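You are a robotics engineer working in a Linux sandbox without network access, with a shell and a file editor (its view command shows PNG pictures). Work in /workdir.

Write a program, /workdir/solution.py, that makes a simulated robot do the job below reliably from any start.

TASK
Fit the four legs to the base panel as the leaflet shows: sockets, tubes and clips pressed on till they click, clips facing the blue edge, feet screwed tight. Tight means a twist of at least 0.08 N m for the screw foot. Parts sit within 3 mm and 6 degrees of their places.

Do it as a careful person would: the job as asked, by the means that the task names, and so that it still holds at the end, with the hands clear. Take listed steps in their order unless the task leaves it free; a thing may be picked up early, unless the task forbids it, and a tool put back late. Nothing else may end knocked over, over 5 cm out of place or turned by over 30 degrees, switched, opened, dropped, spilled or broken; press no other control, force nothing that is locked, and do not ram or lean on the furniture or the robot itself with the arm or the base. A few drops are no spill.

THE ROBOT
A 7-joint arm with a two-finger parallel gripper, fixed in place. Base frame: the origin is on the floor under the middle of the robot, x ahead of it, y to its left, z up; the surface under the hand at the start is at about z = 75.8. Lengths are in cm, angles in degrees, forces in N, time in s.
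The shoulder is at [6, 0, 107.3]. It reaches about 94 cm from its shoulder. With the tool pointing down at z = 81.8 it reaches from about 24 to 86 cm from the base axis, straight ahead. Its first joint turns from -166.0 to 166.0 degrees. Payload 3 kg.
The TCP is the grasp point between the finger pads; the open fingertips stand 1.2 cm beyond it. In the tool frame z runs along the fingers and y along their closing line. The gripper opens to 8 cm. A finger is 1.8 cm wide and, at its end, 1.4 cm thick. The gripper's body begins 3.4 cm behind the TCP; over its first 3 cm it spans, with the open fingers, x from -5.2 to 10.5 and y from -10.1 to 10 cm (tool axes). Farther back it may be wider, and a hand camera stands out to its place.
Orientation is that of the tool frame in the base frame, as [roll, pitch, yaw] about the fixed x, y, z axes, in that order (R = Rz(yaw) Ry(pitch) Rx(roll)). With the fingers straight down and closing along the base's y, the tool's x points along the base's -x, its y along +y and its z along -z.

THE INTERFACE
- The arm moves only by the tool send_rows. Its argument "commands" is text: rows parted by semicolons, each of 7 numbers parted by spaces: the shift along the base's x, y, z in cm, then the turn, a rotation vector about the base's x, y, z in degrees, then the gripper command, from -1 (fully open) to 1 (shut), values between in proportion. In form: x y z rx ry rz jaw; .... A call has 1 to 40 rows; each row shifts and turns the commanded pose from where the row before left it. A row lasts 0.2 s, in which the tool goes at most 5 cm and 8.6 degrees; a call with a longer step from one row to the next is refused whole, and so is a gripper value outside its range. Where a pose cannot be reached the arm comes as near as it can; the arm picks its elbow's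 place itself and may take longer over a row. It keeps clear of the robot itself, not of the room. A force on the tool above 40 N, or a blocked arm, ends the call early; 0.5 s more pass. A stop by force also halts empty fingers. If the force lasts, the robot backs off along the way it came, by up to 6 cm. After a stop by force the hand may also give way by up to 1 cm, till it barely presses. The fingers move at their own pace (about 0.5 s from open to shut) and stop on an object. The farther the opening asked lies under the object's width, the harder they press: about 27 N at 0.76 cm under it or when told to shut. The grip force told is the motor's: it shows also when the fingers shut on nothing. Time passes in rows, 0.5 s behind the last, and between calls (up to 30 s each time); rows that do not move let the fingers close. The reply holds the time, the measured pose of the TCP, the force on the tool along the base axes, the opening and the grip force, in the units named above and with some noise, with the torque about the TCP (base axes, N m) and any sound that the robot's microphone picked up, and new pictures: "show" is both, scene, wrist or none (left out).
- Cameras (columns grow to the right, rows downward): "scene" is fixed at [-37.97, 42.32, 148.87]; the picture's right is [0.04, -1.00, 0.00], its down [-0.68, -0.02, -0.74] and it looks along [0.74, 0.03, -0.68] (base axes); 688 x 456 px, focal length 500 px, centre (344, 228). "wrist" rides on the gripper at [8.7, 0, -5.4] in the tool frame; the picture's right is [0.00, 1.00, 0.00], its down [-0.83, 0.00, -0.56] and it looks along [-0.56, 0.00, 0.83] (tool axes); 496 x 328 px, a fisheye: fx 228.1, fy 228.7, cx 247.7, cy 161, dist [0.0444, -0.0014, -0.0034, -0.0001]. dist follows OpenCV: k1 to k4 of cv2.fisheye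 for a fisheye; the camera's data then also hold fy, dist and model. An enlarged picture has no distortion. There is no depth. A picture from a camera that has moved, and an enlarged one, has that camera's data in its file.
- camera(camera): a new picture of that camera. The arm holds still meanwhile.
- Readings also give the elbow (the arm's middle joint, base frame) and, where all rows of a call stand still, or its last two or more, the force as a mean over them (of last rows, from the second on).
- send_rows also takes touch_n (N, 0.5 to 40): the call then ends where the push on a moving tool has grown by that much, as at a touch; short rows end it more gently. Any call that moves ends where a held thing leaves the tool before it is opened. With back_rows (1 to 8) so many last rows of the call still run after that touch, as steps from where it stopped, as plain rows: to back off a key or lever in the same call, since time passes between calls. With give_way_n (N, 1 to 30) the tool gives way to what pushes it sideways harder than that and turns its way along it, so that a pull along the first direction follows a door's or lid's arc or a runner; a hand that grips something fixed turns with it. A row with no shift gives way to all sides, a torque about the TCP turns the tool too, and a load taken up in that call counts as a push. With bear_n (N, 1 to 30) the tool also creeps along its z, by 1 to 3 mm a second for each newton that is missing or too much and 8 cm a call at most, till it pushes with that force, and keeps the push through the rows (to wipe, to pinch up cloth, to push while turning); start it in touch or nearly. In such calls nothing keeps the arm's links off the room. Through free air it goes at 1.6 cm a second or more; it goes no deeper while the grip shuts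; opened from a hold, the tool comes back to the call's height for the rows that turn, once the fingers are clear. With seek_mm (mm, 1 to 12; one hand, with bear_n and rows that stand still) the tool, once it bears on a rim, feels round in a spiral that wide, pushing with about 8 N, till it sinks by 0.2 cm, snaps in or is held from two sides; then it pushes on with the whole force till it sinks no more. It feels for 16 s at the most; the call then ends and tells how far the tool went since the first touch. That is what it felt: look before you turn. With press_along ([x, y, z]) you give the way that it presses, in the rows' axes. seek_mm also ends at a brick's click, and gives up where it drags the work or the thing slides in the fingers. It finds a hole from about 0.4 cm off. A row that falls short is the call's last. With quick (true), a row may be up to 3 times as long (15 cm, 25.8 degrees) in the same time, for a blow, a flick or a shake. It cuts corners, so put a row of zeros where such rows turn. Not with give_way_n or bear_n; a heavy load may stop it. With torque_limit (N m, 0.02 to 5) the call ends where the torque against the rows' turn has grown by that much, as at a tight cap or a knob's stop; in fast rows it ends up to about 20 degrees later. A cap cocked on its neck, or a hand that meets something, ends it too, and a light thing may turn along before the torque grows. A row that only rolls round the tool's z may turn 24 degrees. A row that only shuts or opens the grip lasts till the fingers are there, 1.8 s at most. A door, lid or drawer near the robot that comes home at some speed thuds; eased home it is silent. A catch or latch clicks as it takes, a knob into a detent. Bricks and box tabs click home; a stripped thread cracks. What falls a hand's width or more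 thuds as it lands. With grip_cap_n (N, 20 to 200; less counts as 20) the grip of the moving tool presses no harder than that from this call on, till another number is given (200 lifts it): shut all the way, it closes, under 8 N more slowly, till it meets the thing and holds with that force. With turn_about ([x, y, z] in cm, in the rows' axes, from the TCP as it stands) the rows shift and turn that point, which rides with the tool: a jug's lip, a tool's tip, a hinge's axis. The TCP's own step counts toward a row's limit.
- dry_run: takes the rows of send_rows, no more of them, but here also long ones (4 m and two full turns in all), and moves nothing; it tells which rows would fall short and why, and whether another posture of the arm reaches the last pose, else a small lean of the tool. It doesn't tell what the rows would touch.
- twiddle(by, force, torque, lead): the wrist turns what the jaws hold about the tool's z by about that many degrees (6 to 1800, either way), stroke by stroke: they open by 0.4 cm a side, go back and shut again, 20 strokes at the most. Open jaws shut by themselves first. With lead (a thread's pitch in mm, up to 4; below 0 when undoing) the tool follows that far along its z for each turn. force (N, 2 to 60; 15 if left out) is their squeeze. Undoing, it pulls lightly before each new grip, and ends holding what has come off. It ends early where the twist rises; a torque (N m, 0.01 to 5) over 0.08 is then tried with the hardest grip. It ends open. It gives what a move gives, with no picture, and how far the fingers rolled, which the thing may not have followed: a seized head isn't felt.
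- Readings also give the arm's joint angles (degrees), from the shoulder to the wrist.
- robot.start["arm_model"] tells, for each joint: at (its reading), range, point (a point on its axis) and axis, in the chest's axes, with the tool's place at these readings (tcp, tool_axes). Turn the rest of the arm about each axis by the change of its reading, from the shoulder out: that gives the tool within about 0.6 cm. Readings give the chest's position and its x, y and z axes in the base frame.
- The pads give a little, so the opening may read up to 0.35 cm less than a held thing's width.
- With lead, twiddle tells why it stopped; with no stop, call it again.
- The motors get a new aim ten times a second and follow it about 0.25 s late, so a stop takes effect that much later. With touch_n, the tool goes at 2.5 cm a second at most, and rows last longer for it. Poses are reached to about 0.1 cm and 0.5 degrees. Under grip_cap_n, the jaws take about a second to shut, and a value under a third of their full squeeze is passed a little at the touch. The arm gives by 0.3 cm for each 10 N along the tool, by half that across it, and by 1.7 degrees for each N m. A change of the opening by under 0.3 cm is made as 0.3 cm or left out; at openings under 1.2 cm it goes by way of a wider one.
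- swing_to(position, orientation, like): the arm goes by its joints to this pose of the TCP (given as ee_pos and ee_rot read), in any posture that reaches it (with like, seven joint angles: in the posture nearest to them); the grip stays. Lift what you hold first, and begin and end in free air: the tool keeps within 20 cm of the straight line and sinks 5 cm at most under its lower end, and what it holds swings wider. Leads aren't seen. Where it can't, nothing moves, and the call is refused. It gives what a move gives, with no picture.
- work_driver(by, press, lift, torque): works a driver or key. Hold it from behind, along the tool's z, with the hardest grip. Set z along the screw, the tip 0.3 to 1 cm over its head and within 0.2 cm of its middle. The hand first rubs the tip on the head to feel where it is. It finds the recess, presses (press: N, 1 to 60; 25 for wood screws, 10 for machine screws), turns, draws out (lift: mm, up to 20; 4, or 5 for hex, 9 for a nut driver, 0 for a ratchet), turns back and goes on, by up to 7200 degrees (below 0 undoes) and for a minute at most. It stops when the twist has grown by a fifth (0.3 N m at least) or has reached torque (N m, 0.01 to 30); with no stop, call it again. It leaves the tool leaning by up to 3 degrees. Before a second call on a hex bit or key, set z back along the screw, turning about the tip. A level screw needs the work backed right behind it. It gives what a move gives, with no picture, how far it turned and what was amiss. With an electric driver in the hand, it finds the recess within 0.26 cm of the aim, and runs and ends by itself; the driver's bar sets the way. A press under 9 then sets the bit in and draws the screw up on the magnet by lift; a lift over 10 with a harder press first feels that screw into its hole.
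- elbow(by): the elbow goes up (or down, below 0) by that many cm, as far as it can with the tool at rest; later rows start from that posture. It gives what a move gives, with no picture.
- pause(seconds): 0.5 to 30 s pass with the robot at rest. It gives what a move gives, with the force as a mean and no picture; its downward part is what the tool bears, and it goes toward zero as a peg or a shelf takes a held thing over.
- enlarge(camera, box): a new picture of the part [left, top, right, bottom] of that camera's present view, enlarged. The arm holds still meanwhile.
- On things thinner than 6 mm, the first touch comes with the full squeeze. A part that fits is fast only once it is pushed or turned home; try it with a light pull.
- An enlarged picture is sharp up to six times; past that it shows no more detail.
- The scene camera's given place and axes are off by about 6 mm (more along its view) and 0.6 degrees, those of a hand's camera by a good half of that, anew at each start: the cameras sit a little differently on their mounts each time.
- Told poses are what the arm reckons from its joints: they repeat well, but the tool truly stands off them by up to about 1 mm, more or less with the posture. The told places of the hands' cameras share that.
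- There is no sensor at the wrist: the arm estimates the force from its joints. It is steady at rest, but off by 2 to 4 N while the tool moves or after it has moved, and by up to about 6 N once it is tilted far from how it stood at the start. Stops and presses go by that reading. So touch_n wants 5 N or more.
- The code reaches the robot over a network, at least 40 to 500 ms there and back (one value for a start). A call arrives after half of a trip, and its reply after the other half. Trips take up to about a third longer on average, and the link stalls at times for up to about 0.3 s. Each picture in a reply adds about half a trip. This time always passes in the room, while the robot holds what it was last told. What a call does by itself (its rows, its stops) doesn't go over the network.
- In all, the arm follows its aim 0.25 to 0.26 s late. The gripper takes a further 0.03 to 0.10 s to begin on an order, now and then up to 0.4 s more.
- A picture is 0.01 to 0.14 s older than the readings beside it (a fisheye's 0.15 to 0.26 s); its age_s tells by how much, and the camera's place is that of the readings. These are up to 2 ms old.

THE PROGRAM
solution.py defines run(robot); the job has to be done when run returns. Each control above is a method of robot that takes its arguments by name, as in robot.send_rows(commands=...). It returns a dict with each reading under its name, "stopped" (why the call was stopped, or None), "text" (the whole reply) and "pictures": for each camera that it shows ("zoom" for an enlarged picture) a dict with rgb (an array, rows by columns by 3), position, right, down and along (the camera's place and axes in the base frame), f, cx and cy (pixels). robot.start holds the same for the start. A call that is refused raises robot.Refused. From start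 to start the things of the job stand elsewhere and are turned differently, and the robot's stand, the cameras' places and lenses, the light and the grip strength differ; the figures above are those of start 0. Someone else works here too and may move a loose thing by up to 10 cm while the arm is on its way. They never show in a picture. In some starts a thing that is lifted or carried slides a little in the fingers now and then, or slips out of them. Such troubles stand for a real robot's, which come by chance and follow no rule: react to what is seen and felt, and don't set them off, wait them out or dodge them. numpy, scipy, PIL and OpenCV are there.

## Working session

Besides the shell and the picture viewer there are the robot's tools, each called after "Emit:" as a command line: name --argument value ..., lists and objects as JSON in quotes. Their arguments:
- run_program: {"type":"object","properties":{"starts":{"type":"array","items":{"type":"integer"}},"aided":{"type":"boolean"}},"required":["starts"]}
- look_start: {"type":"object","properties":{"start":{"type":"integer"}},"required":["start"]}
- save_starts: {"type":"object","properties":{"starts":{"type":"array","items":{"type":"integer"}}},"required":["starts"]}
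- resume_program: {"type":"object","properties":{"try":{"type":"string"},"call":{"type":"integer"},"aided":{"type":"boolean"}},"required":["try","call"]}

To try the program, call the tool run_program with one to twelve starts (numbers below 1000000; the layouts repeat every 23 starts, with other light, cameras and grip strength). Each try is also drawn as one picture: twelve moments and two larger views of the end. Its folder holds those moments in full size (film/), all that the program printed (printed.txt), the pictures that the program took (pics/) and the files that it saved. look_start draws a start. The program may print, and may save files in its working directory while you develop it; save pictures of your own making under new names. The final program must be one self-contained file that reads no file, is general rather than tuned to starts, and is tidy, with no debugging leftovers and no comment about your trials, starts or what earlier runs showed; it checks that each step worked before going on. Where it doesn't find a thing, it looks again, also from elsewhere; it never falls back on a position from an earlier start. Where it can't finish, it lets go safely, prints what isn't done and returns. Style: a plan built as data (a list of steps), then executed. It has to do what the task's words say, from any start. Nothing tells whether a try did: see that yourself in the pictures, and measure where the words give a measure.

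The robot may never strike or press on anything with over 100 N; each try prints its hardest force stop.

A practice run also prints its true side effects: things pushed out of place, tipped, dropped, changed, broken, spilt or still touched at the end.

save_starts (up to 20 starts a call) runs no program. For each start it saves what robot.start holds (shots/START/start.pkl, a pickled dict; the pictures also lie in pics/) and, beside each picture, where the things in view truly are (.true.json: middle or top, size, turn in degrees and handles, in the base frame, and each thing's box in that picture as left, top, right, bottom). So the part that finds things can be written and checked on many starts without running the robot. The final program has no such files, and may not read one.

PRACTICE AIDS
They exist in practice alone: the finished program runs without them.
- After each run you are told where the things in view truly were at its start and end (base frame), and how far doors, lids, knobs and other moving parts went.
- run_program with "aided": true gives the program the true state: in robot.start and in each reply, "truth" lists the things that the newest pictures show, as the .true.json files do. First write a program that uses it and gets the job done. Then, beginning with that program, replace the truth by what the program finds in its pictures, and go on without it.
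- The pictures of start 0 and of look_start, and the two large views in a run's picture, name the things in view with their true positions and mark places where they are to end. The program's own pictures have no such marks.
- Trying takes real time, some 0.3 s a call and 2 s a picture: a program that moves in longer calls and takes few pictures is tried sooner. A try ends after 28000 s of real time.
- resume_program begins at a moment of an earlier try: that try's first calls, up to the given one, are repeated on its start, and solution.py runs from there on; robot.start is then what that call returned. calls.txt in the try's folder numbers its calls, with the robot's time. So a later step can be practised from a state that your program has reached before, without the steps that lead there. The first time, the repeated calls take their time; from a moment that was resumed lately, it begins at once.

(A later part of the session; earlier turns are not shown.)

```bash
cd /workdir; cat src/50_motion.py src/60_plan.py
```

```text
# ---------------------------------------------------------------- the arm itself

LONGEST_SWING = np.array([40, 40, 60, 60, 70, 70, 170])

# Ever narrower routes: the gap to keep, the number of random stops to try, and the share of a full swing.
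ROUTE_TIERS = ((2.0, 0, 1.0), (1.6, 30, 0.6), (0.8, 80, 0.3))


class Arm:
    """Drives the robot and keeps its last readings."""

    def __init__(self, robot):
        self.robot, self.chain = robot, Chain(robot.start)
        self.mount = np.eye(4)
        self.jaw = -1.0
        self.load, self.load_width = None, 0.0
        self.table = None
        self.sounds = []
        self.note(robot.start)

    def note(self, reply):
        self.reply = reply
        self.pose = pose(reply["ee_pos"], Rotation.from_euler("xyz", reply["ee_rot"], degrees=True).as_matrix())
        self.joints = np.array(reply["joint angles"], float)
        self.opening = float(reply["gripper_width"])
        self.force = np.array(reply.get("mean force", reply["force"]), float)
        self.sounds += [row for row in reply["text"].splitlines() if row.startswith("heard")]
        return reply

    def call(self, name, **arguments):
        try:
            self.note(getattr(self.robot, name)(**arguments))
        except self.robot.Refused as refusal:
            raise Refusal(f"{name} was refused: {refusal}") from refusal
        if self.load and self.opening < 0.4 * self.load_width:
            self.load = None
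            raise Trouble("the part slipped out of the fingers")
        return self.reply

    def body(self):
        return Body(self.chain, self.opening if self.load else 4 * (1 - self.jaw), self.load)

    def rows(self, steps, **options):
        """Sends rows of shifts and turns; tells whether they ran to their end."""
        rows = [" ".join(f"{value:.4f}" for value in (*step, self.jaw)) for step in steps]
        for first in range(0, len(rows), 40):
            reply = self.call("send_rows", commands="; ".join(rows[first:first + 40]), **options)
            if reply["stopped"] or "leant" in reply["text"]:
                return False
        return True

    def rest(self, count=2):
        return self.rows([np.zeros(6)] * count)

    def glide(self, target, pace=2.0, rest=1, **options):
        """Moves in a straight line, by at most `pace` cm a row."""
        offset, rotation = difference(self.pose, target)
        count = max(1, math.ceil(max(np.linalg.norm(offset) / pace, np.linalg.norm(rotation) / 6)))
        return self.rows([np.append(offset, rotation) / count] * count + [np.zeros(6)] * rest, **options)

    def mind_contact(self):
        """Gives way if a move through free air has run into something."""
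        if self.reply["stopped"] or np.linalg.norm(self.force) > 12:
            self.rows([np.append(0.03 * self.force, np.zeros(3))] * 2 + [np.zeros(6)])
            raise Trouble("the hand ran into something")

    def settle_at(self, target, within=0.06):
        """Glides to a pose and takes out what is left of the error."""
        for _ in range(3):
            upright = self.glide(target, pace=1.5, rest=2)
            self.mind_contact()
            if not upright:
                raise Trouble("the arm cannot hold the tool that way")
            offset, rotation = difference(self.pose, target)
            if np.linalg.norm(offset) < within and np.linalg.norm(rotation) < within * 10:
                return
        if np.linalg.norm(offset) > 0.4:
            raise Trouble("the arm fell short")

    def feel_along(self, target, pace=0.5):
        """Glides to a pose unless something is in the way; tells whether it got there."""
        before = self.force
        way = unit(target[:3, 3] - self.pose[:3, 3])
        for _ in range(5):
            if self.glide(target, pace, rest=2, touch_n=9):
                return (before - self.force) @ way < 9
            self.rest(3)
            if (before - self.force) @ way > 6:
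                break
        return False

    def has_clicked(self):
        return any("snap" in sound or "click" in sound for sound in self.sounds)

    def press(self, lowest, unloaded, hardest):
        """Pushes down step by step, at most to the height `lowest`; eases off and tells whether it clicked."""
        while not self.has_clicked() and self.force[2] - unloaded < hardest and self.pose[2, 3] > lowest:
            if not self.rows([[0, 0, -0.15, 0, 0, 0], np.zeros(6), np.zeros(6)]):
                break
        self.rows([[0, 0, 0.03 * max(self.force[2] - unloaded - 2, 0), 0, 0, 0], np.zeros(6), np.zeros(6)])
        return self.has_clicked()

    def seek(self):
        """Feels round for the opening under a part that bears on a rim."""
        self.rows([np.zeros(6)] * 2, bear_n=8, seek_mm=4, press_along=[0, 0, -1])

    def open_to(self, width):
        self.jaw = float(np.clip(1 - width / 4, -1, 1))
        self.rest(1)

    def close_on(self, width):
        self.open_to(0)
        self.load_width = width
        if not -0.6 < self.opening - width < 0.3:
            raise Trouble("the fingers did not close on the part")

    def release(self, width):
        """Opens by little steps at first, so that the fingers do not jerk what they held."""
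        for gap in (0.25, 0.6):
            self.open_to(min(self.load_width + gap, width))
        self.open_to(width)

    def swing(self, joints):
        """Goes to a posture by the joints, or else in rows along the same way."""
        target = self.chain.tool_at(joints)[0]
        try:
            self.call("swing_to", position=target[:3, 3].tolist(), orientation=roll_pitch_yaw(target),
                      like=[float(angle) for angle in joints])
        except Refusal:
            count = int(np.abs(joints - self.joints).max() / 1.2) + 2
            tools = self.chain.tool_at(np.linspace(self.joints, joints, count))
            self.rows([np.append(*difference(*ends)) for ends in zip(tools, tools[1:])] + [np.zeros(6)])
            if np.abs(joints - self.joints).max() > 30:
                raise
        self.mind_contact()

    def travel(self, goal, things):
        """Swings to a posture; tells whether there was a clear way."""
        router = Router(self.body(), things, self.load and self.table)
        for margin, samples, stride in ROUTE_TIERS:
            postures = router.route(self.joints, goal, margin, samples)
            if postures is not None:
                for first, second in zip(postures, postures[1:]):
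                    count = math.ceil((np.abs(second - first) / LONGEST_SWING).max() / stride - 0.01)
                    for joints in np.linspace(first, second, count + 1)[1:]:
                        self.swing(joints)
                return True
        return False

    def come_to(self, joints, tools, things):
        """Travels to the last of some tool poses that lead away from a posture."""
        postures = self.chain.follow(joints, tools)
        if postures is None or not self.travel(postures[-1], things):
            raise Trouble("there is no clear way for the arm")
        self.settle_at(tools[-1], 0.15)

    def picture(self, point, radius):
        """An enlarged picture from the hand camera of a ball about a point."""
        local = apply(inverse(self.pose @ CAMERA), point)
        distance, aside = np.linalg.norm(local), math.hypot(local[0], local[1])
        lens = self.robot.start["pictures"]["wrist"]
        off_axis = math.atan2(aside, local[2])
        middle = lens["f"] * off_axis * (1 + 0.04 * off_axis ** 2) * local[:2] / max(aside, 1e-6)
        half = max(lens["f"] * 0.95 * math.atan(radius / distance), 36)
        rows, columns = np.shape(lens["rgb"])[:2]
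        column, row = np.clip(middle + [lens["cx"], lens["cy"]], 30, [columns - 30, rows - 30])
        box = [max(column - half, 0), max(row - half, 0), min(column + half, columns), min(row + half, rows)]
        reply = self.robot.enlarge(camera="wrist", box=[int(value) for value in box])
        return View(reply["pictures"]["zoom"], self.mount, self.pose, self.opening)

    def look(self, point, radius, eyes, things, turned=None):
        """A picture from the best of the places `eyes`, a list of (place, cost); None if none will do."""
        if not eyes:
            return None
        tools, costs = [], []
        for eye, cost in eyes:
            for roll in range(0, 360, 30):
                camera = frame(eye, point - eye, heading(roll + 90) + 0.01 * Z) @ turn(X, -10)
                tool = camera @ inverse(CAMERA)
                tools.append(tool)
                off = 0 if turned is None else angle_between(heading(roll), heading(turned))
                costs.append(cost + (angle_between(tool[:3, 2], -Z) / 60) ** 2 + (off / 25) ** 2)
        joints, strain = self.chain.reach(tools)
        costs = np.array(costs) + strain + np.abs(joints - self.joints) @ [0.4, 0.4, 1, 0.4, 1, 0.5, 0.6] / 100
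        body = self.body()
        free = (index for index in np.argsort(costs)[:np.isfinite(costs).sum()][:200]
                if body.gap(things, joints[index]) >= 2.2)
        for index in itertools.islice(free, 5):
            if self.travel(joints[index], things):
                self.rest(1)
                return self.picture(point, radius)
        return None


def eyes_over(point, distance, slants=(0, 15, 30, 45), ideal=0, headings=range(0, 360, 30)):
    """Camera places around a point, the dearer the more their slant differs from the ideal."""
    return [(point + distance * (math.cos(math.radians(slant)) * Z + math.sin(math.radians(slant)) * heading(way)),
             (abs(slant - ideal) / 15) ** 1.5)
            for slant in slants for way in (headings if slant else [0])]


# ---------------------------------------------------------------- planning grips

DOWN = pose(rotation=np.diag([-1.0, 1.0, -1.0]))
APPROACH, LIFT = 6.0, 3.5
ARM_MARGIN = 0.8
TOO_DEAR = 16.0
MAKESHIFT = 6.0


@dataclass(eq=False)
class Grip:
    """The tool's pose in a part's frame. Grips of one `kind` differ by a symmetry of the part."""
    pose: np.ndarray
    width: float
    cost: float = 0.0
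    kind: tuple = None
    for_fitting: bool = True


def grip_at(height, way, tilt, back=0.0, aside=0.0):
    """The hand comes from the heading `way`, tilted from the part's axis with its camera on top."""
    return shift(z=height) @ turn(Z, way) @ shift(back, aside) @ turn(Y, tilt) @ DOWN


def along_axis(at, roll):
    """The hand comes from the x of a frame and closes along its z."""
    return at @ turn(Y, 90) @ turn(Z, roll) @ DOWN


def both_ways(tilts):
    return sorted({sign * tilt for tilt in tilts for sign in (1, -1)})


def socket_grips():
    """On the collar; for one that has fallen over also from aside, across the plate, and by its ends."""
    for way, tilt, back in itertools.product(range(0, 360, 15), (-30, -15, 0, 15, 25, 35, 45), (0, 0.6)):
        on_ribs = (0, 0.5, 5, 6, 5, 0.5)[way % 90 // 15]
        cost = on_ribs + (tilt / 30) ** 2 + 5 * back + 0.3 * (tilt < 0)
        yield Grip(grip_at(3.25, way, tilt, back), 4.1, cost, (way % 90, tilt, back))
    for way, tilt in itertools.product(range(0, 360, 90), range(-180, 180, 10)):
        yield Grip(grip_at(1.3, way, tilt), 5.6, MAKESHIFT, ("plate", tilt), False)
        if 45 < abs(tilt) < 125:
            yield Grip(grip_at(3.1, way, tilt), 4.1, MAKESHIFT, ("collar", tilt), False)
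    for way, slant, roll in itertools.product(range(0, 360, 90), (-25, 0, 25), (90, -90)):
        at = turn(Z, way) @ shift(1.75, 0, 2.5) @ turn(Z, slant)
        yield Grip(along_axis(at, roll), SOCKET_HEIGHT - PEG_LENGTH, MAKESHIFT, ("ends", slant, roll), False)


def tube_grips():
    tilts = both_ways((0, 20, 35, 45, 55, 65, 78, 90, 102, 115, 125, 135))
    for height, way, tilt, back in itertools.product(
            (0.6, 1.3, 2.5, 4.0, 5.5, 7.0, 8.2, 9.2, 10.2, 10.9), range(0, 360, 10), tilts, (0, 0.6)):
        cost = ((abs(tilt) - 60) / 45) ** 2 + 0.15 * abs(height - 9) + 2 * back + 0.6 * (tilt < 0)
        fitting = not back and (4 <= height < 10.5 and 40 < tilt < 110 or 9 < height < 10.5 and -80 < tilt < 40)
        yield Grip(grip_at(height, way, tilt, back * np.sign(tilt)), 3.1, cost + 2 * (abs(height - 5.75) > 5),
                   (height, tilt, back), fitting)


def clip_grips():
    """Across the ring, from plate to gap, across the plate; for one that has fallen over also from below."""
    for place, way, roll in itertools.product((70, 110, 150, 180, 210, 250, 290), range(0, 360, 20), (90, -90)):
        at = pose(1.85 * heading(place) + CLIP_HEIGHT / 2 * Z) @ turn(Z, way)
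        yield Grip(along_axis(at, roll), CLIP_HEIGHT, MAKESHIFT, ("faces", place, way, roll), False)
    for tilt in (-75, -60, -45, -30, 0, 20, 35, 42, 50, 60, 70, 85):
        cost, height = min(((tilt - 50) / 40) ** 2, MAKESHIFT), 1.8 if abs(tilt) < 55 else 1.5
        choices = [(way, back, 0, 4.08, abs((way + 90) % 180 - 90) / 20 + back)
                   for way in (160, 170, 180, 190, 200, 340, 0, 20) for back in (0, 0.5, 0.9)]
        choices += [(way, back, aside, 4.77, 0.5 + back)
                    for way, aside in ((90, 0.615), (270, -0.615)) for back in (0.3, 0.7, 1.0, 1.4)]
        choices += [(180, 2.8, 0, 4.6, 4.0), (0, -2.8, 0, 4.6, 4.0)]
        choices += [(way, back, 0, 4.08, MAKESHIFT) for way in (30, 150, 210, 330) for back in (0, 0.9)]
        for way, back, aside, width, extra in choices:
            tool = grip_at(height, way, tilt, back, aside)
            fitting = tilt >= 35 and 80 < way < 280 and extra < MAKESHIFT
            yield Grip(tool, width, cost + extra, (way, tilt, back), fitting)
            yield Grip(turned_over(CLIP) @ tool, width, cost + extra, ("below", way, tilt, back), False)


def foot_grips():
    """On the disc; for one that has fallen over also on the stem or the neck."""
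    for way, tilt, back in itertools.product(range(0, 360, 10), both_ways((0, 15, 25, 35, 45, 55, 67, 80)), (0, 0.6)):
        cost = min((tilt / 20) ** 2, 3 + abs(tilt) / 40) + 5 * back + 0.3 * (tilt < 0)
        yield Grip(grip_at(4.7, way, tilt, back), 5.3, cost, (tilt, back), not back)
    for way, tilt in itertools.product(range(0, 360, 10), both_ways((90, 105, 112, 120, 130, 150, 180))):
        yield Grip(grip_at(0.95, way, tilt), 2.0, MAKESHIFT, ("stem", tilt), False)
        if abs(tilt) < 125:
            yield Grip(grip_at(2.6, way, tilt), 3.16, MAKESHIFT, ("neck", tilt), False)


GRIPS = {SOCKET: list(socket_grips()), TUBE: list(tube_grips()), CLIP: list(clip_grips()), FOOT: list(foot_grips())}


@dataclass(eq=False)
class Plan:
    """How a part is taken or let go: the tool's path from outside, and the posture at its end."""
    cost: float
    part: Thing
    grip: Grip
    joints: np.ndarray
    opening: float
    path: list

    @property
    def tool(self):
        return self.path[-1]


@dataclass(eq=False)
class Move:
    """How a part is taken, the pose in which it is let go, and that in which it comes to rest."""
    cost: float
    pick: Plan
    release: Thing
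    stage: Thing


def between(start, end, spacing=1.5):
    """Poses along a straight shift."""
    offset = end[:3, 3] - start[:3, 3]
    return [moved(start, share * offset) for share in np.linspace(0, 1, int(np.linalg.norm(offset) / spacing) + 2)]


def releases(stage):
    """Poses, with costs, in which a part may be let go: at rest on its stage, or aslant so that it tips into place."""
    parts, costs, rest = [stage], [0.0], apply(stage.pose, stage.shape.skin)
    for axis, tip in itertools.product((X, Y), (13, -13, 26, -26)):
        if abs(stage.pose[2, :3] @ axis) < 0.1 and not stage.stands_tall:
            aslant = stage.pose @ turn(axis, tip)
            points = apply(aslant, stage.shape.skin)
            lowest = points[:, 2].argmin()
            parts.append(replace(stage, pose=moved(aslant, np.append(rest[lowest, :2], stage.base) - points[lowest])))
            costs.append(abs(tip) / 4)
    return parts, costs


def within_sense(tools):
    """Which tool poses keep the hand off the table and do not point upward."""
    corners = np.array([[x, y, -3.4] for x in (-2, 2) for y in (-10, 10)]
                       + [[-5, 0, -4.3], [11, 0, -4.5], [0, 2.5, 1.2], [0, -2.5, 1.2]])
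    return ((tools[:, 2, :3] @ corners.T).min(1) + tools[:, 2, 3] > TABLE_Z) & (tools[:, 2, 2] < 0.25)


class Planner:
    def __init__(self, chain):
        self.chain = chain
        self.tried = []

    def was_tried(self, tools):
        """How often each of the tool poses, or one like it, has been tried in this step."""
        return sum((np.linalg.norm((tools - tool)[:, :3] * [3, 3, 3, 1], axis=(1, 2)) < 2 for tool in self.tried),
                   np.zeros(len(tools)))

    def judge(self, part, grip, joints, things, rise):
        """Cost and opening for going in open and out with the part, or the other way round."""
        tool = part.pose @ grip.pose
        backs, ups = between(tool, tool @ shift(z=-APPROACH)), between(tool, moved(tool, rise * Z))
        shut = Body(self.chain, grip.width + 0.5)
        if gap_to([part], apply(tool, shut.points)) < 0.1 or shut.hand_gap(things, tool, 0.2) < 0.15:
            return None
        gap = min(shut.hand_gap(things, ups, 1.5), shut.arm_gap(things, joints) - ARM_MARGIN)
        if gap < 0.15:
            return None
        verdicts = []
        for play in (2.0, 1.2, 0.7):
            opening = min(grip.width + play, 8)
            least = min(gap, Body(self.chain, opening).hand_gap(things, backs, 1.5))
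            verdicts.append((0.6 / play ** 2 + 0.6 / least - 0.55 if least > 0.15 else np.inf, opening))
            if least >= gap:
                break
        for line in (backs, ups) if min(verdicts)[0] < np.inf else ():
            postures = self.chain.follow(joints, [line[len(line) // 2], line[-1]])
            if postures is None or shut.arm_gap(things, postures) < ARM_MARGIN:
                return None
        return min(verdicts) if min(verdicts)[0] < np.inf else None

    def plans(self, parts, grips, things, rise=LIFT, costs=0.0, skip=lambda part, grip: False, limit=TOO_DEAR):
        """Ways to take, or to set down, one of the parts with one of the grips; the best come first."""
        if not parts or not grips:
            return
        tools = (np.array([part.pose for part in parts])[:, None] @ np.array([grip.pose for grip in grips]))
        costs = (np.reshape(costs, (-1, 1)) + [grip.cost for grip in grips] + (6 * tools[..., 2, 1]) ** 2).ravel()
        tools = tools.reshape(-1, 4, 4)
        costs += 4 * self.was_tried(tools)
        usable = np.nonzero(within_sense(tools) & (costs < limit))[0]
        order, waiting = usable[np.argsort(costs[usable], kind="stable")], []

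        def pair(index):
            return parts[index // len(grips)], grips[index % len(grips)]

        while len(order) or waiting:
            if len(order) and (not waiting or costs[order[0]] < waiting[0][0]):
                batch, order = [index for index in order[:150] if not skip(*pair(index))], order[150:]
                for index, joints, strain in zip(batch, *self.chain.reach(tools[batch])):
                    if (cost := costs[index] + min(strain, 4 + strain / 4)) < limit:
                        heapq.heappush(waiting, (cost, index, joints, None))
                continue
            cost, index, joints, opening = heapq.heappop(waiting)
            part, grip = pair(index)
            if skip(part, grip):
                continue
            if opening is not None:
                yield Plan(cost, part, grip, joints, opening, [tools[index] @ shift(z=-APPROACH), tools[index]])
            elif verdict := self.judge(part, grip, joints, [thing for thing in things if thing is not part], rise):
                if cost + verdict[0] < limit:
                    heapq.heappush(waiting, (cost + verdict[0], index, joints, verdict[1]))

    def shoves(self, tube, grips, things):
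        """Ways to roll a lying tube off its neighbour between the fingertips and then to grip it."""
        others = [thing for thing in things if thing is not tube]
        across = unit(np.cross(tube.pose[:3, 2], Z))
        rolled = [replace(tube, pose=moved(tube.pose, way * across)) for way in (1.3, -1.3, 2.1, -2.1)]
        rolled = [part for part in rolled if gap_to(others, apply(part.pose, TUBE.skin)) > 0.5]
        for plan in self.plans(rolled, grips, others, costs=4.0):
            body = Body(self.chain, plan.opening)
            shallow = moved(plan.tool, (tube.middle[2] + 0.55 - apply(plan.tool, body.points)[:, 2].min()) * Z)
            start = moved(shallow, tube.middle - plan.part.middle)
            path = [start @ shift(z=1.5 - APPROACH), start, shallow, plan.tool]
            swept = [tool for ends in zip(path, path[1:]) for tool in between(*ends, 0.7)]
            if body.hand_gap(others, swept) > 0.15 and self.chain.follow(plan.joints, path[::-1]) is not None:
                yield replace(plan, part=tube, path=path)

    def nudges(self, part, step, things):
        """Ways to push a part by a step with the shut fingers."""
        body, way = Body(self.chain, 0), unit(step)
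        others, points = [thing for thing in things if thing is not part], apply(part.pose, part.shape.skin)
        ahead = points @ way
        contact = points[ahead < ahead.min() + 0.8].mean(0)
        starts = []
        for tilt, roll, aside in itertools.product(
                (0, 25, -25, 45, -45, 60, -60), range(0, 360, 20), (0, 0.6, -0.6)):
            start = pose(contact + aside * np.cross(Z, way)) @ grip_at(0, bearing(way) + roll, tilt)
            tips = apply(start, body.points[body.points[:, 2] > -1])
            start = moved(start, (part.base + 0.5 - tips[:, 2].min()) * Z + (ahead.min() - 0.6 - max(tips @ way)) * way)
            if body.hand_gap(things, start, 0.3) > 0.2 and not self.was_tried(start[None]).any():
                starts.append(start)
        for start, joints, strain in zip(starts, *self.chain.reach(starts)) if starts else ():
            end = moved(start, step + 0.6 * way)
            path = [start @ shift(z=-APPROACH), start, end, end @ shift(z=-APPROACH)]
            down, onward = between(*path[:2]), between(*path[1:3], 0.7) + between(*path[2:])
            if strain < MAKESHIFT and body.hand_gap(things, down) > 0.2 and body.hand_gap(others, onward) > 0.2:
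                lines = [self.chain.follow(joints, line) for line in (down[::-2], onward[::3])]
                if all(line is not None and body.arm_gap(others, line) > ARM_MARGIN for line in lines):
                    yield Plan(strain, part, None, joints, 0, path[:3])

    def picks(self, part, grips, things, skip=lambda part, grip: False):
        """Ways to take a part, with a shove only if there is none without."""
        plain = False
        for plan in self.plans([part], grips, things, skip=skip):
            plain = True
            yield plan
        if not plain and part.shape is TUBE and abs(part.pose[2, 2]) < 0.1:
            level = [grip for grip in grips if abs((part.pose @ grip.pose)[2, 1]) < 0.1]
            yield from (plan for plan in self.shoves(part, level, things) if not skip(part, plan.grip))

    @staticmethod
    def priced(search, grips, most):
        """The grips of the kinds that a search comes up with, each at the cost of its best plan."""
        best = {}
        for plan in search(lambda part, grip: grip.kind in best):
            best[plan.grip.kind] = plan
            if len(best) >= most:
                break
        return [replace(grip, cost=best[grip.kind].cost) for grip in grips if grip.kind in best], best

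    def fitting_grips(self, goal, things, rise):
        """The grips with which a part can be brought to its seat."""
        grips = [grip for grip in GRIPS[goal.shape] if grip.for_fitting]
        return self.priced(lambda skip: self.plans([goal], grips, things, rise, skip=skip), grips, 50)[0]

    def placings(self, stage, grips, things, skip=lambda part, grip: False):
        parts, costs = releases(stage)
        return self.plans(parts, grips, things, costs=costs, skip=skip, limit=2 * TOO_DEAR)

    def regrips(self, finals, stages, costs, things):
        """The best way to take a part from each stage in turn."""
        served = set()
        for plan in self.plans(stages, finals, things, costs=costs, skip=lambda stage, grip: stage in served,
                               limit=1.5 * TOO_DEAR):
            served.add(plan.part)
            yield plan

    def staging(self, part, finals, stages, costs, things):
        """The best way to set a part down where one of the final grips can take it, or None."""
        grips = [replace(grip, cost=grip.cost / 3) for grip in GRIPS[part.shape]]
        firsts, picks = self.priced(lambda skip: self.picks(part, grips, things, skip), grips, 60)
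        poses = np.reshape([grip.pose for grip in firsts], (-1, 4, 4))
        ways = [tuple(stage.pose[2].round(2)) for stage in stages]
        possible = {way: any(within_sense(release.pose @ poses).any() for release in releases(stage)[0])
                    for way, stage in dict(zip(ways, stages)).items()}
        costs = np.where([possible[way] for way in ways], costs, np.inf)
        others, moves = [thing for thing in things if thing is not part], []
        for regrip in self.regrips(finals, stages, costs, others):
            if place := next(self.placings(regrip.part, firsts, others), None):
                moves.append(Move(regrip.cost + place.cost, picks[place.grip.kind], place.part, regrip.part))
            if len(moves) >= 6:
                break
        return min(moves, key=lambda move: move.cost, default=None)

    def feeding_grips(self, finals, stages, costs, things):
        """The grips with which a part can be set down where one of the final grips can take it."""
        served = [plan.part for plan in itertools.islice(self.regrips(finals, stages, costs, things), 12)]
        grips = [replace(grip, cost=grip.cost / 3) for grip in GRIPS[served[0].shape]] if served else []
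        return self.priced(lambda skip: (plan for stage in served for plan in self.placings(stage, grips, things, skip)),
                           grips, 150)[0]
```

```bash
cd /workdir; grep -n "twiddle\|!!" runs/026_start52/log.txt | cut -c1-420 | head -90
```

```text
69:!! press on the rear left socket: practice drop
245:!! press on the rear left tube: practice drop
490:!! press on the front left clip: practice drop
609:!! press on the front right clip: practice drop
736:!! put in the rear right foot: practice drop
868:!! put in the front right foot: practice drop
924:!! screw the front right foot tight: the foot did not come down tight
952:!! screw the front right foot tight: the foot did not come down tight
982:!! screw the front right foot tight: the foot did not come down tight
1010:!! screw the front right foot tight: the foot did not come down tight
1037:!! screw the front right foot tight: the foot did not come down tight
1065:!! screw the front right foot tight: the foot did not come down tight
1095:!! screw the front right foot tight: the foot did not come down tight
1125:!! screw the front right foot tight: the foot did not come down tight
1155:!! screw the front right foot tight: the foot did not come down tight
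1184:!! screw the front right foot tight: the foot did not come down tight
1214:!! screw the front right foot tight: the foot did not come down tight
1244:!! screw the front right foot tight: the foot did not come down tight
1251:!! Not done: screw the front right foot tight; take the hand away
```

```bash
cd /workdir; sed -n 868,985p runs/026_start52/log.txt | cut -c1-330; cat dev/dbg.py
```

```text
!! put in the front right foot: practice drop
recover
    674 send_ 1336.00 [43.71, 15.41, 93.57] [-179.9, -15.0, -154.9] F [0.3, 0.6, -0.2] w 8.00 q    
    675 swing 1337.50 [43.96, 17.08, 97.98] [-175.3, -9.7, 177.9] F [1.0, 0.0, -0.7] w 8.00 q [27, -10, -3, 142, 0, 58, 26] dq 2.9  
    676 send_ 1338.30 [43.96, 17.08, 97.98] [-175.4, -9.7, 178.1] F [1.1, 0.0, -0.7] w 8.00 q    
    677 picture [43.7 15.4 75.8] 19
    678 swing 1340.40 [46.0, 13.25, 97.81] [172.1, -11.0, -146.7] F [0.1, 1.0, -1.3] w 8.00 q [20, -7, -3, 140, 5, 60, -18] dq 3.1  
    679 send_ 1341.20 [45.99, 13.27, 97.82] [172.2, -11.1, -146.8] F [-0.0, 1.0, -1.2] w 8.00 q    
    680 picture [43.7 15.4 75.8] 19
stock [0, 0, 0, 0, 0] l0.88 b0.74 b0.68 f0.75 T 1229.07
== foot 3 T 1229.07
take foot [43.61 15.4  88.5 ] (0, 0) cost 0.23 open 7.30 path 2
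    681 send_ 1345.10 [45.99, 13.27, 97.82] [172.2, -11.1, -146.8] F [-0.0, 0.9, -1.2] w 7.30 q    
    682 swing 1346.30 [43.76, 15.47, 96.66] [-179.9, -0.9, -155.0] F [-0.7, -0.4, 0.3] w 7.30 q [21, -14, 2, 151, 0, 44, -3] dq 1.7  
    683 send_ 1347.60 [43.65, 15.48, 96.58] [-180.0, -1.0, -154.9] F [0.0, -0.9, -0.4] w 7.30 q    
    684 picture [43.6 15.4 88.5] 5.50
see_again 684 [ 0.06  0.02 -0.01] score 0.73 TRUE-est [ 0.03 -0.02  0.11] yaw 48.0 tilt 0
    685 send_ 1349.00 [43.81, 15.44, 96.57] [-180.0, -1.0, -154.9] F [-0.4, -0.2, -0.6] w 7.30 q    
    686 send_ 1352.50 [43.7, 15.44, 90.63] [179.9, -0.6, -154.9] F [0.4, 0.3, -0.2] w 7.30 q   {'touch_n': 9} 
    687 send_ 1353.70 [43.7, 15.44, 90.63] [179.9, -0.6, -154.9] F [0.2, 0.2, -0.2] w 7.30 q    
    688 send_ 1355.60 [43.7, 15.44, 90.63] [179.8, -0.6, -154.9] F [0.2, 0.2, -0.2] w 5.28 q    
    689 send_ 1357.40 [43.72, 15.43, 94.4] [179.8, -0.6, -154.9] F [1.2, 0.0, -2.5] w 5.28 q    heard: pop
took w 5.28
    690 swing 1359.20 [43.67, 15.4, 98.99] [-179.9, -0.5, 170.2] F [0.5, -0.6, -1.5] w 5.28 q [19, -18, 3, 150, 1, 48, 31] dq 2.1  
    691 swing 1360.80 [43.7, 15.41, 93.61] [-179.9, -0.1, 135.0] F [0.1, -0.2, -2.4] w 5.28 q [22, -11, 0, 154, 0, 37, 67] dq 0.1  
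    692 send_ 1362.00 [43.7, 15.41, 93.59] [-179.9, -0.1, 135.1] F [0.2, 0.1, -2.2] w 5.28 q    
    693 picture [43.7 15.4 90.3] 5.50
see_load 693 score 0.53 tcp moved [ 0.09 -0.06 -0.08] [-0.1 -0.5 -0.1] TRUE-est [ 0.09 -0.02 -0.05] yaw -22.0 tilt 0
aim offset [-0.08  0.01]
    694 send_ 1363.90 [43.72, 15.48, 92.89] [180.0, -0.1, 135.1] F [0.7, 0.8, -2.0] w 5.28 q    
    695 send_ 1366.50 [43.72, 15.43, 90.8] [180.0, -0.6, 135.1] F [1.1, -0.5, -1.0] w 5.28 q   {'touch_n': 9} 
    696 send_ 1367.90 [43.71, 15.44, 90.69] [180.0, -0.6, 135.1] F [0.6, -0.2, -1.3] w 5.59 q    
    697 send_ 1369.20 [43.71, 15.44, 90.69] [180.0, -0.6, 135.1] F [0.4, -0.1, -1.4] w 5.89 q    
    698 send_ 1370.00 [43.71, 15.44, 90.69] [180.0, -0.6, 135.1] F [0.4, -0.1, -1.4] w 7.30 q    
    699 send_ 1372.20 [43.81, 15.29, 96.79] [180.0, -0.6, 135.1] F [0.2, -0.7, 0.0] w 7.30 q    
    700 picture [43.7 15.4 88.6] 5.50
confirm 700 score 0.72 off [-0.13 -0.08  0.06] [ 0.3 -0.6 -0. ] TRUE-goal [-0.09 -0.04  0.14] yaw -22.0 tilt 1
== screw 3
    701 send_ 1374.00 [43.8, 15.3, 96.77] [180.0, -0.6, 135.1] F [0.2, -0.7, -0.1] w 6.99 q    
    702 swing 1375.30 [43.69, 15.41, 96.71] [-179.9, 0.1, 155.1] F [0.8, 0.4, -0.4] w 6.99 q [24, -15, -2, 152, -1, 43, 48] dq 1.7  
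    703 send_ 1376.60 [43.68, 15.53, 96.7] [-179.9, 0.1, 155.0] F [0.7, -0.5, -1.2] w 6.99 q    
    704 picture [43.7 15.4 88.6] 5.50
confirm 704 score 0.75 off [-0.1  -0.07  0.05] [ 0.2 -0.5 -0. ] TRUE-goal [-0.09 -0.04  0.14] yaw -22.0 tilt 1
    705 swing 1377.70 [43.57, 15.4, 96.7] [-179.9, 0.1, 155.0] F [-0.1, 0.7, -1.3] w 6.99 q [24, -15, -2, 152, -1, 43, 48] dq 1.7  
    706 send_ 1378.90 [43.58, 15.34, 96.76] [179.9, -0.1, 155.3] F [0.7, 0.3, -1.7] w 6.99 q    
    707 send_ 1382.50 [43.61, 15.35, 90.8] [179.9, -0.1, 155.3] F [0.6, 0.1, -0.3] w 6.99 q   {'touch_n': 9} 
    708 send_ 1383.80 [43.61, 15.35, 90.8] [179.9, -0.1, 155.3] F [0.6, -0.0, -0.2] w 6.99 q    
    709 send_ 1385.00 [43.61, 15.37, 90.71] [-179.7, 0.1, 154.8] F [0.7, -0.5, -0.6] w 6.99 q    
    710 twidd 1432.70 [43.57, 15.46, 90.72] [-180.0, -0.4, 154.6] F [0.9, -0.7, 0.2] w 6.82 q   {'by': 720, 'force': 15, 'torque': 0.15, 'lead': 3.0} fingers rolled: 720.0|strokes: 5
    711 twidd 1481.50 [43.69, 15.45, 90.75] [180.0, -0.2, 154.1] F [0.5, -0.8, -0.5] w 6.73 q   {'by': 720, 'force': 15, 'torque': 0.15, 'lead': 3.0} fingers rolled: 720.0|strokes: 5
    712 twidd 1529.20 [43.76, 15.51, 90.8] [179.5, -0.2, 153.5] F [0.7, -0.5, -1.5] w 6.73 q   {'by': 720, 'force': 15, 'torque': 0.15, 'lead': 3.0} fingers rolled: 720.0|strokes: 5
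    713 twidd 1576.90 [43.77, 15.48, 90.78] [179.0, -0.3, 152.7] F [0.7, 0.6, -0.7] w 6.82 q   {'by': 720, 'force': 15, 'torque': 0.15, 'lead': 3.0} fingers rolled: 720.0|strokes: 5
    714 send_ 1578.20 [43.77, 15.48, 90.78] [179.0, -0.3, 152.7] F [0.8, 1.0, -0.7] w 7.12 q    
    715 send_ 1580.20 [43.72, 15.37, 96.72] [179.0, -0.3, 152.7] F [0.7, -1.1, -1.1] w 7.12 q    
    716 picture [43.7 15.4 88.6] 5.50
confirm 716 score 0.75 off [-0.09 -0.05 -0.01] [ 0.3 -0.2 -0. ] TRUE-goal [-0.09 -0.04  0.1 ] yaw -26.0 tilt 0
!! screw the front right foot tight: the foot did not come down tight
recover
    717 send_ 1581.40 [43.73, 15.37, 96.71] [179.0, -0.3, 152.7] F [0.7, -1.1, -1.2] w 8.00 q    
    718 swing 1582.70 [43.12, 14.38, 98.05] [176.9, -9.6, 151.0] F [1.7, -1.1, -1.8] w 8.00 q [18, -16, 0, 150, 12, 51, 39] dq 0.9  
    719 send_ 1583.50 [43.12, 14.38, 98.03] [176.9, -9.5, 151.0] F [1.5, -1.0, -1.7] w 8.00 q    
    720 picture [43.6 15.5 75.8] 19
    721 swing 1585.90 [45.85, 13.28, 97.82] [172.0, -11.2, -146.6] F [1.6, 0.7, -1.5] w 8.00 q [21, -7, -5, 140, 4, 61, -18] dq 4.6  
    722 send_ 1586.70 [45.85, 13.3, 97.82] [172.1, -11.2, -146.8] F [1.5, 0.7, -1.6] w 8.00 q    
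    723 picture [43.6 15.5 75.8] 19
stock [0, 0, 0, 0, 0] l0.88 b0.74 b0.68 T 1426.19
== screw 3
    724 send_ 1588.40 [45.85, 13.3, 97.82] [172.1, -11.2, -146.8] F [1.5, 0.8, -1.6] w 6.99 q    
    725 swing 1589.60 [43.64, 15.44, 96.76] [-179.9, 0.2, -144.8] F [0.1, -0.7, 0.4] w 6.99 q [23, -15, 0, 152, 0, 43, -13] dq 0.5  
    726 send_ 1590.80 [43.74, 15.44, 96.72] [179.8, -0.2, -144.8] F [1.2, -0.4, 0.3] w 6.99 q    
    727 picture [43.7 15.4 88.6] 5.50
confirm 727 score 0.69 off [-0.1  -0.04  0.  ] [-0.3  0.1 -0. ] TRUE-goal [-0.09 -0.04  0.1 ] yaw -26.0 tilt 0
    728 swing 1591.90 [43.61, 15.43, 96.73] [179.8, -0.2, -144.8] F [1.5, -0.3, -0.6] w 6.99 q [23, -15, -1, 152, 0, 43, -13] dq 0.6  
    729 send_ 1593.20 [43.58, 15.34, 96.74] [-179.9, 0.2, -144.8] F [1.0, -0.3, -1.1] w 6.99 q    
    730 send_ 1596.80 [43.6, 15.36, 90.75] [-179.9, 0.2, -144.8] F [0.8, -0.6, -0.5] w 6.99 q   {'touch_n': 9} 
    731 send_ 1598.00 [43.61, 15.36, 90.75] [179.8, -0.2, -144.8] F [1.1, -0.1, -1.5] w 6.99 q    
    732 twidd 1647.60 [43.68, 15.37, 90.72] [179.9, 0.0, -146.0] F [0.3, 0.7, -0.6] w 6.69 q   {'by': 720, 'force': 15, 'torque': 0.15, 'lead': 3.0} fingers rolled: 720.0|strokes: 6
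    733 twidd 1695.80 [43.7, 15.42, 90.69] [179.0, -0.6, -146.9] F [1.3, -1.3, -0.7] w 6.71 q   {'by': 720, 'force': 15, 'torque': 0.15, 'lead': 3.0} fingers rolled: 720.0|strokes: 6
    734 twidd 1744.30 [43.87, 15.39, 90.67] [178.2, -0.7, -147.0] F [0.4, -0.9, -0.7] w 6.73 q   {'by': 720, 'force': 15, 'torque': 0.15, 'lead': 3.0} fingers rolled: 720.0|strokes: 6
    735 twidd 1793.40 [43.89, 15.33, 90.5] [178.3, -0.5, -147.5] F [1.2, -1.0, 0.2] w 6.80 q   {'by': 720, 'force': 15, 'torque': 0.15, 'lead': 3.0} fingers rolled: 720.0|strokes: 6
    736 send_ 1794.70 [43.89, 15.33, 90.5] [178.3, -0.5, -147.5] F [1.6, -0.6, 0.2] w 7.11 q    
    737 send_ 1796.90 [43.96, 15.21, 96.58] [178.3, -0.5, -147.5] F [0.2, -1.0, -1.1] w 7.11 q    
    738 picture [43.7 15.4 88.4] 5.50
confirm 738 score 0.69 off [-0.06 -0.03  0.03] [-0.3  0.5 -0. ] TRUE-goal [-0.09 -0.04  0.13] yaw -33.0 tilt 0
!! screw the front right foot tight: the foot did not come down tight
recover
    739 send_ 1798.20 [43.96, 15.21, 96.57] [178.3, -0.5, -147.5] F [0.2, -1.0, -1.1] w 8.00 q    
    740 swing 1800.00 [43.85, 17.09, 98.01] [-175.7, -9.8, 177.7] F [1.7, -0.1, -1.5] w 8.00 q [24, -10, 0, 142, 1, 58, 26] dq 0.6  
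    741 send_ 1800.80 [43.87, 17.09, 98.01] [-175.7, -9.8, 177.8] F [1.8, -0.2, -1.5] w 8.00 q    
    742 picture [43.6 15.5 75.8] 19
    743 swing 1802.90 [45.84, 13.25, 97.85] [171.9, -11.0, -146.7] F [1.1, 0.2, -1.7] w 8.00 q [17, -8, 0, 140, 5, 61, -19] dq 0.4  
    744 send_ 1803.70 [45.84, 13.27, 97.84] [172.0, -11.0, -146.8] F [1.0, 0.1, -1.9] w 8.00 q    
    745 picture [43.6 15.5 75.8] 19
stock [0, 0, 0, 0, 0] l0.88 b0.74 b0.68 T 1607.35
== screw 3
    746 send_ 1805.30 [45.84, 13.27, 97.84] [172.0, -11.0, -146.8] F [1.0, 0.2, -1.8] w 6.99 q    
    747 swing 1807.00 [43.66, 15.46, 96.53] [179.9, 0.1, -174.9] F [0.8, -2.1, -0.3] w 6.99 q [22, -15, 1, 152, 0, 42, 17] dq 0.6  
    748 send_ 1808.20 [43.67, 15.46, 96.52] [179.8, 0.0, -174.8] F [0.8, -2.0, -0.4] w 6.99 q    
    749 picture [43.7 15.4 88.4] 5.50
confirm 749 score 0.75 off [-0.06 -0.04  0.03] [-0.  0. -0.] TRUE-goal [-0.09 -0.04  0.13] yaw -33.0 tilt 0
    750 swing 1809.30 [43.67, 15.46, 96.52] [179.8, 0.0, -174.8] F [0.9, -2.0, -0.4] w 6.99 q [22, -15, 1, 152, 0, 42, 17] dq 0.6  
    751 send_ 1810.50 [43.63, 15.31, 96.49] [-179.6, 0.0, -174.8] F [0.8, -1.4, -1.1] w 6.99 q    
    752 send_ 1813.90 [43.59, 15.45, 90.57] [179.9, 0.0, -174.8] F [0.9, 0.1, -1.6] w 6.99 q   {'touch_n': 9} 
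    753 send_ 1815.20 [43.6, 15.47, 90.48] [179.9, 0.0, -174.8] F [0.7, -0.2, -1.1] w 6.99 q    
    754 send_ 1816.40 [43.7, 15.34, 90.57] [179.9, 0.0, -174.8] F [-0.6, 0.4, -0.6] w 6.99 q    
    755 send_ 1817.60 [43.57, 15.37, 90.47] [179.9, 0.0, -174.8] F [0.5, -0.5, -1.1] w 6.99 q    
    756 twidd 1866.60 [43.71, 15.45, 90.53] [-179.7, -0.5, -175.1] F [0.8, 0.2, -0.7] w 6.76 q   {'by': 720, 'force': 15, 'torque': 0.15, 'lead': 3.0} fingers rolled: 720.0|strokes: 5
    757 twidd 1914.70 [43.76, 15.51, 90.53] [-179.9, -0.7, -175.2] F [-0.2, -0.6, 0.1] w 6.71 q   {'by': 720, 'force': 15, 'torque': 0.15, 'lead': 3.0} fingers rolled: 720.0|strokes: 5
    758 twidd 1964.00 [43.82, 15.52, 90.29] [-180.0, -0.7, -176.4] F [0.9, -0.3, -0.8] w 6.78 q   {'by': 720, 'force': 15, 'torque': 0.15, 'lead': 3.0} fingers rolled: 720.0|strokes: 5
    759 twidd 2013.10 [43.8, 15.34, 90.2] [179.6, -1.2, -176.8] F [0.1, -0.8, -1.3] w 6.78 q   {'by': 720, 'force': 15, 'torque': 0.15, 'lead': 3.0} fingers rolled: 720.0|strokes: 5
    760 send_ 2014.40 [43.81, 15.34, 90.2] [179.6, -1.2, -176.8] F [0.1, -0.8, -1.6] w 7.09 q    
    761 send_ 2016.60 [43.88, 15.34, 96.24] [179.6, -1.2, -176.8] F [1.4, -0.7, -1.4] w 7.09 q    
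    762 picture [43.7 15.4 88. ] 5.50
confirm 762 score 0.71 off [ 0.08 -0.02  0.24] [ 0.9 -0.9 -0. ] TRUE-goal [ 0.01 -0.04  0.46] yaw -38.0 tilt 0
!! screw the front right foot tight: the foot did not come down tight
recover
    763 send_ 2017.90 [43.88, 15.34, 96.23] [179.6, -1.2, -176.8] F [1.4, -0.7, -1.5] w 7.98 q    
    764 swing 2019.10 [43.81, 17.15, 97.96] [-175.5, -9.8, 177.9] F [2.4, -1.0, -0.3] w 7.98 q [25, -10, -1, 142, 0, 58, 26] dq 0.7  
# ---- development aids
import pickle, time, builtins, traceback
np.set_printoptions(precision=2, suppress=True, linewidth=200)
_log=open('log.txt','w'); _t0=time.time(); _S=dict(n=0,truth=None)
def log(*a): builtins.print(*[('%.2f'%x if isinstance(x,float) else x) for x in a],file=_log,flush=True)
def print(*a):
    builtins.print(*a); log('!!',*a)
    import sys
    if sys.exc_info()[0] and not issubclass(sys.exc_info()[0],Trouble): log('!! EXC',traceback.format_exc())
_call=Arm.call
def _c(self,name,**a):
    _S['n']+=1
    try: return _call(self,name,**a)
    finally:
        r=self.reply
        extra=[t.split('; the commanded')[0] for t in r['text'].split('\n') if not t.startswith(('clock','ee_','force:','ft_','gripper_w','grip_f','joint a','elbow','chest','joints allow','mean f','stops so','truth'))]
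        log('   ',_S['n'],name[:5],r['clock'],r['ee_pos'],r['ee_rot'],'F',self.force.round(1).tolist(),'w',r['gripper_width'],'q',self.joints.round().astype(int).tolist() if name=='swing_to' else '',('dq %.1f'%np.abs(self.joints-a['like']).max()) if 'like' in a else '',{k:v for k,v in a.items() if k not in('commands','like','position','orientation')} or '','|'.join(extra)[:400])
Arm.call=_c
_pic=Arm.picture
def _p(self,point,radius):
    rob=self.robot
    class Spy:
        start=rob.start
        def enlarge(s,**k):
            r=rob.enlarge(**k); _S['truth']=r.get('truth'); return r
    self.robot=Spy()
    try: v=_pic(self,point,radius)
    finally: self.robot=rob
    _S['n']+=1; v.n=_S['n']; job=_S.get('job')
    pickle.dump(dict(rgb=v.rgb,told=v.told,f=v.focal,c=v.centre,tool=v.tool,opening=v.opening,mount=self.mount,point=point,truth=_S['truth'],load=self.load and (self.load.shape.name,self.load.pose),things=job and job.bench and [(t.shape.name,t.pose,t.fitted) for t in job.bench.things]),open('v%04d.pkl'%v.n,'wb'))
    log('   ',v.n,'picture',np.round(point,1),radius)
    return v
Arm.picture=_p
def _tr(t):
    l=[x for x in _S['truth'] or [] if t.shape.name in x['name']]
    if not l: return ''
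    x=min(l,key=lambda x:np.linalg.norm(x['centre']-t.middle)); return 'TRUE-est %s yaw %s tilt %s'%(np.array(x['centre'])-t.middle,x['yaw'],x['tilt'])
def _d(a,b):
    m=inverse(a)@b; return '%s %s'%(m[:3,3],np.degrees(Rotation.from_matrix(m[:3,:3]).as_rotvec()).round(1))
def _wrap(name,before=None,after=None):
    f=getattr(Job,name)
    def g(self,*a,**k):
        _S['job']=self; keep=before(self,*a) if before else None
        r=f(self,*a,**k)
        if after: after(self,r,keep,*a)
        return r
    setattr(Job,name,g)
def _stock(s): log('stock',[s.bench.missing(x) for x in COUNTS],' '.join('%s%.2f'%(t.shape.name[0],t.score) for t in s.bench.things if not t.fitted),'T',time.time()-_t0)
_wrap('fit_part',lambda s,shape,leg:log('==',shape.name,leg,'T',time.time()-_t0))
_wrap('screw_tight',lambda s,leg:log('== screw',leg))
_wrap('survey',after=lambda s,r,k:(log('mount',s.arm.mount[:3,3]),_stock(s)))
_wrap('look_around',after=lambda s,r,k,p:_stock(s))
_wrap('straighten',lambda s,p,seen:_S['n'],lambda s,r,k,p,seen:k!=_S['n'] and log('STRAIGHTENED'))
_wrap('recover',lambda s:log('recover'))
_wrap('take',lambda s,p:log('take',p.part.shape.name,p.part.middle,p.grip.kind,'cost',float(p.cost),'open',float(p.opening),'path',len(p.path)),lambda s,r,k,p:log('took w',s.arm.opening))
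_wrap('set_down',lambda s,st,*a:log('set_down',st[0].middle,len(st)))
_wrap('see_again',lambda s,p,v:p.middle,lambda s,r,k,p,v:log('see_again',v.n,p.middle-k,'score',float(match(p,[v],s.bench.besides(p))),_tr(p)))
_wrap('see_load',lambda s,v:s.arm.load.pose,lambda s,r,k,v:log('see_load',v.n,'score',float(r.score),'tcp moved',_d(np.eye(4),s.arm.load.pose@inverse(k)),_tr(r)))
_wrap('aim',after=lambda s,r,k,g,h:log('aim offset',((r@s.arm.load.pose)[:3,3]-g.pose[:3,3])[:2]))
_wrap('confirm',after=lambda s,r,k,p:log('confirm',_S['n'],*(('score',float(r.score),'off',r.middle-p.middle,_d(aligned(p.pose,r),r.pose).split('] ')[1]) if r else ('FAILED',)),_tr(p).replace('est','goal')))
_route=Router.route
def _r(self,a,b,m,n):
    r=_route(self,a,b,m,n)
    if n: log('route',m,None if r is None else len(r))
    return r
Router.route=_r
_bc=end_vote
def end_vote(t,z,v,o):
    r=_bc(t,z,v,o); log('vote',t.shape.name,v.n,z,r,'up %.1f'%t.pose[2,2],_tr(t)); return r
_wrap('nudge',after=lambda s,r,k,p:log('NUDGE',p.shape.name,p.middle,r))
_run=run
def run(robot):
    try: _run(robot)
    except Exception: log(traceback.format_exc()); raise
    finally:
        import resource; log('END T',time.time()-_t0,'calls',_S['n'],'cpu',time.process_time(),'MB',resource.getrusage(0).ru_maxrss//1024)
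```

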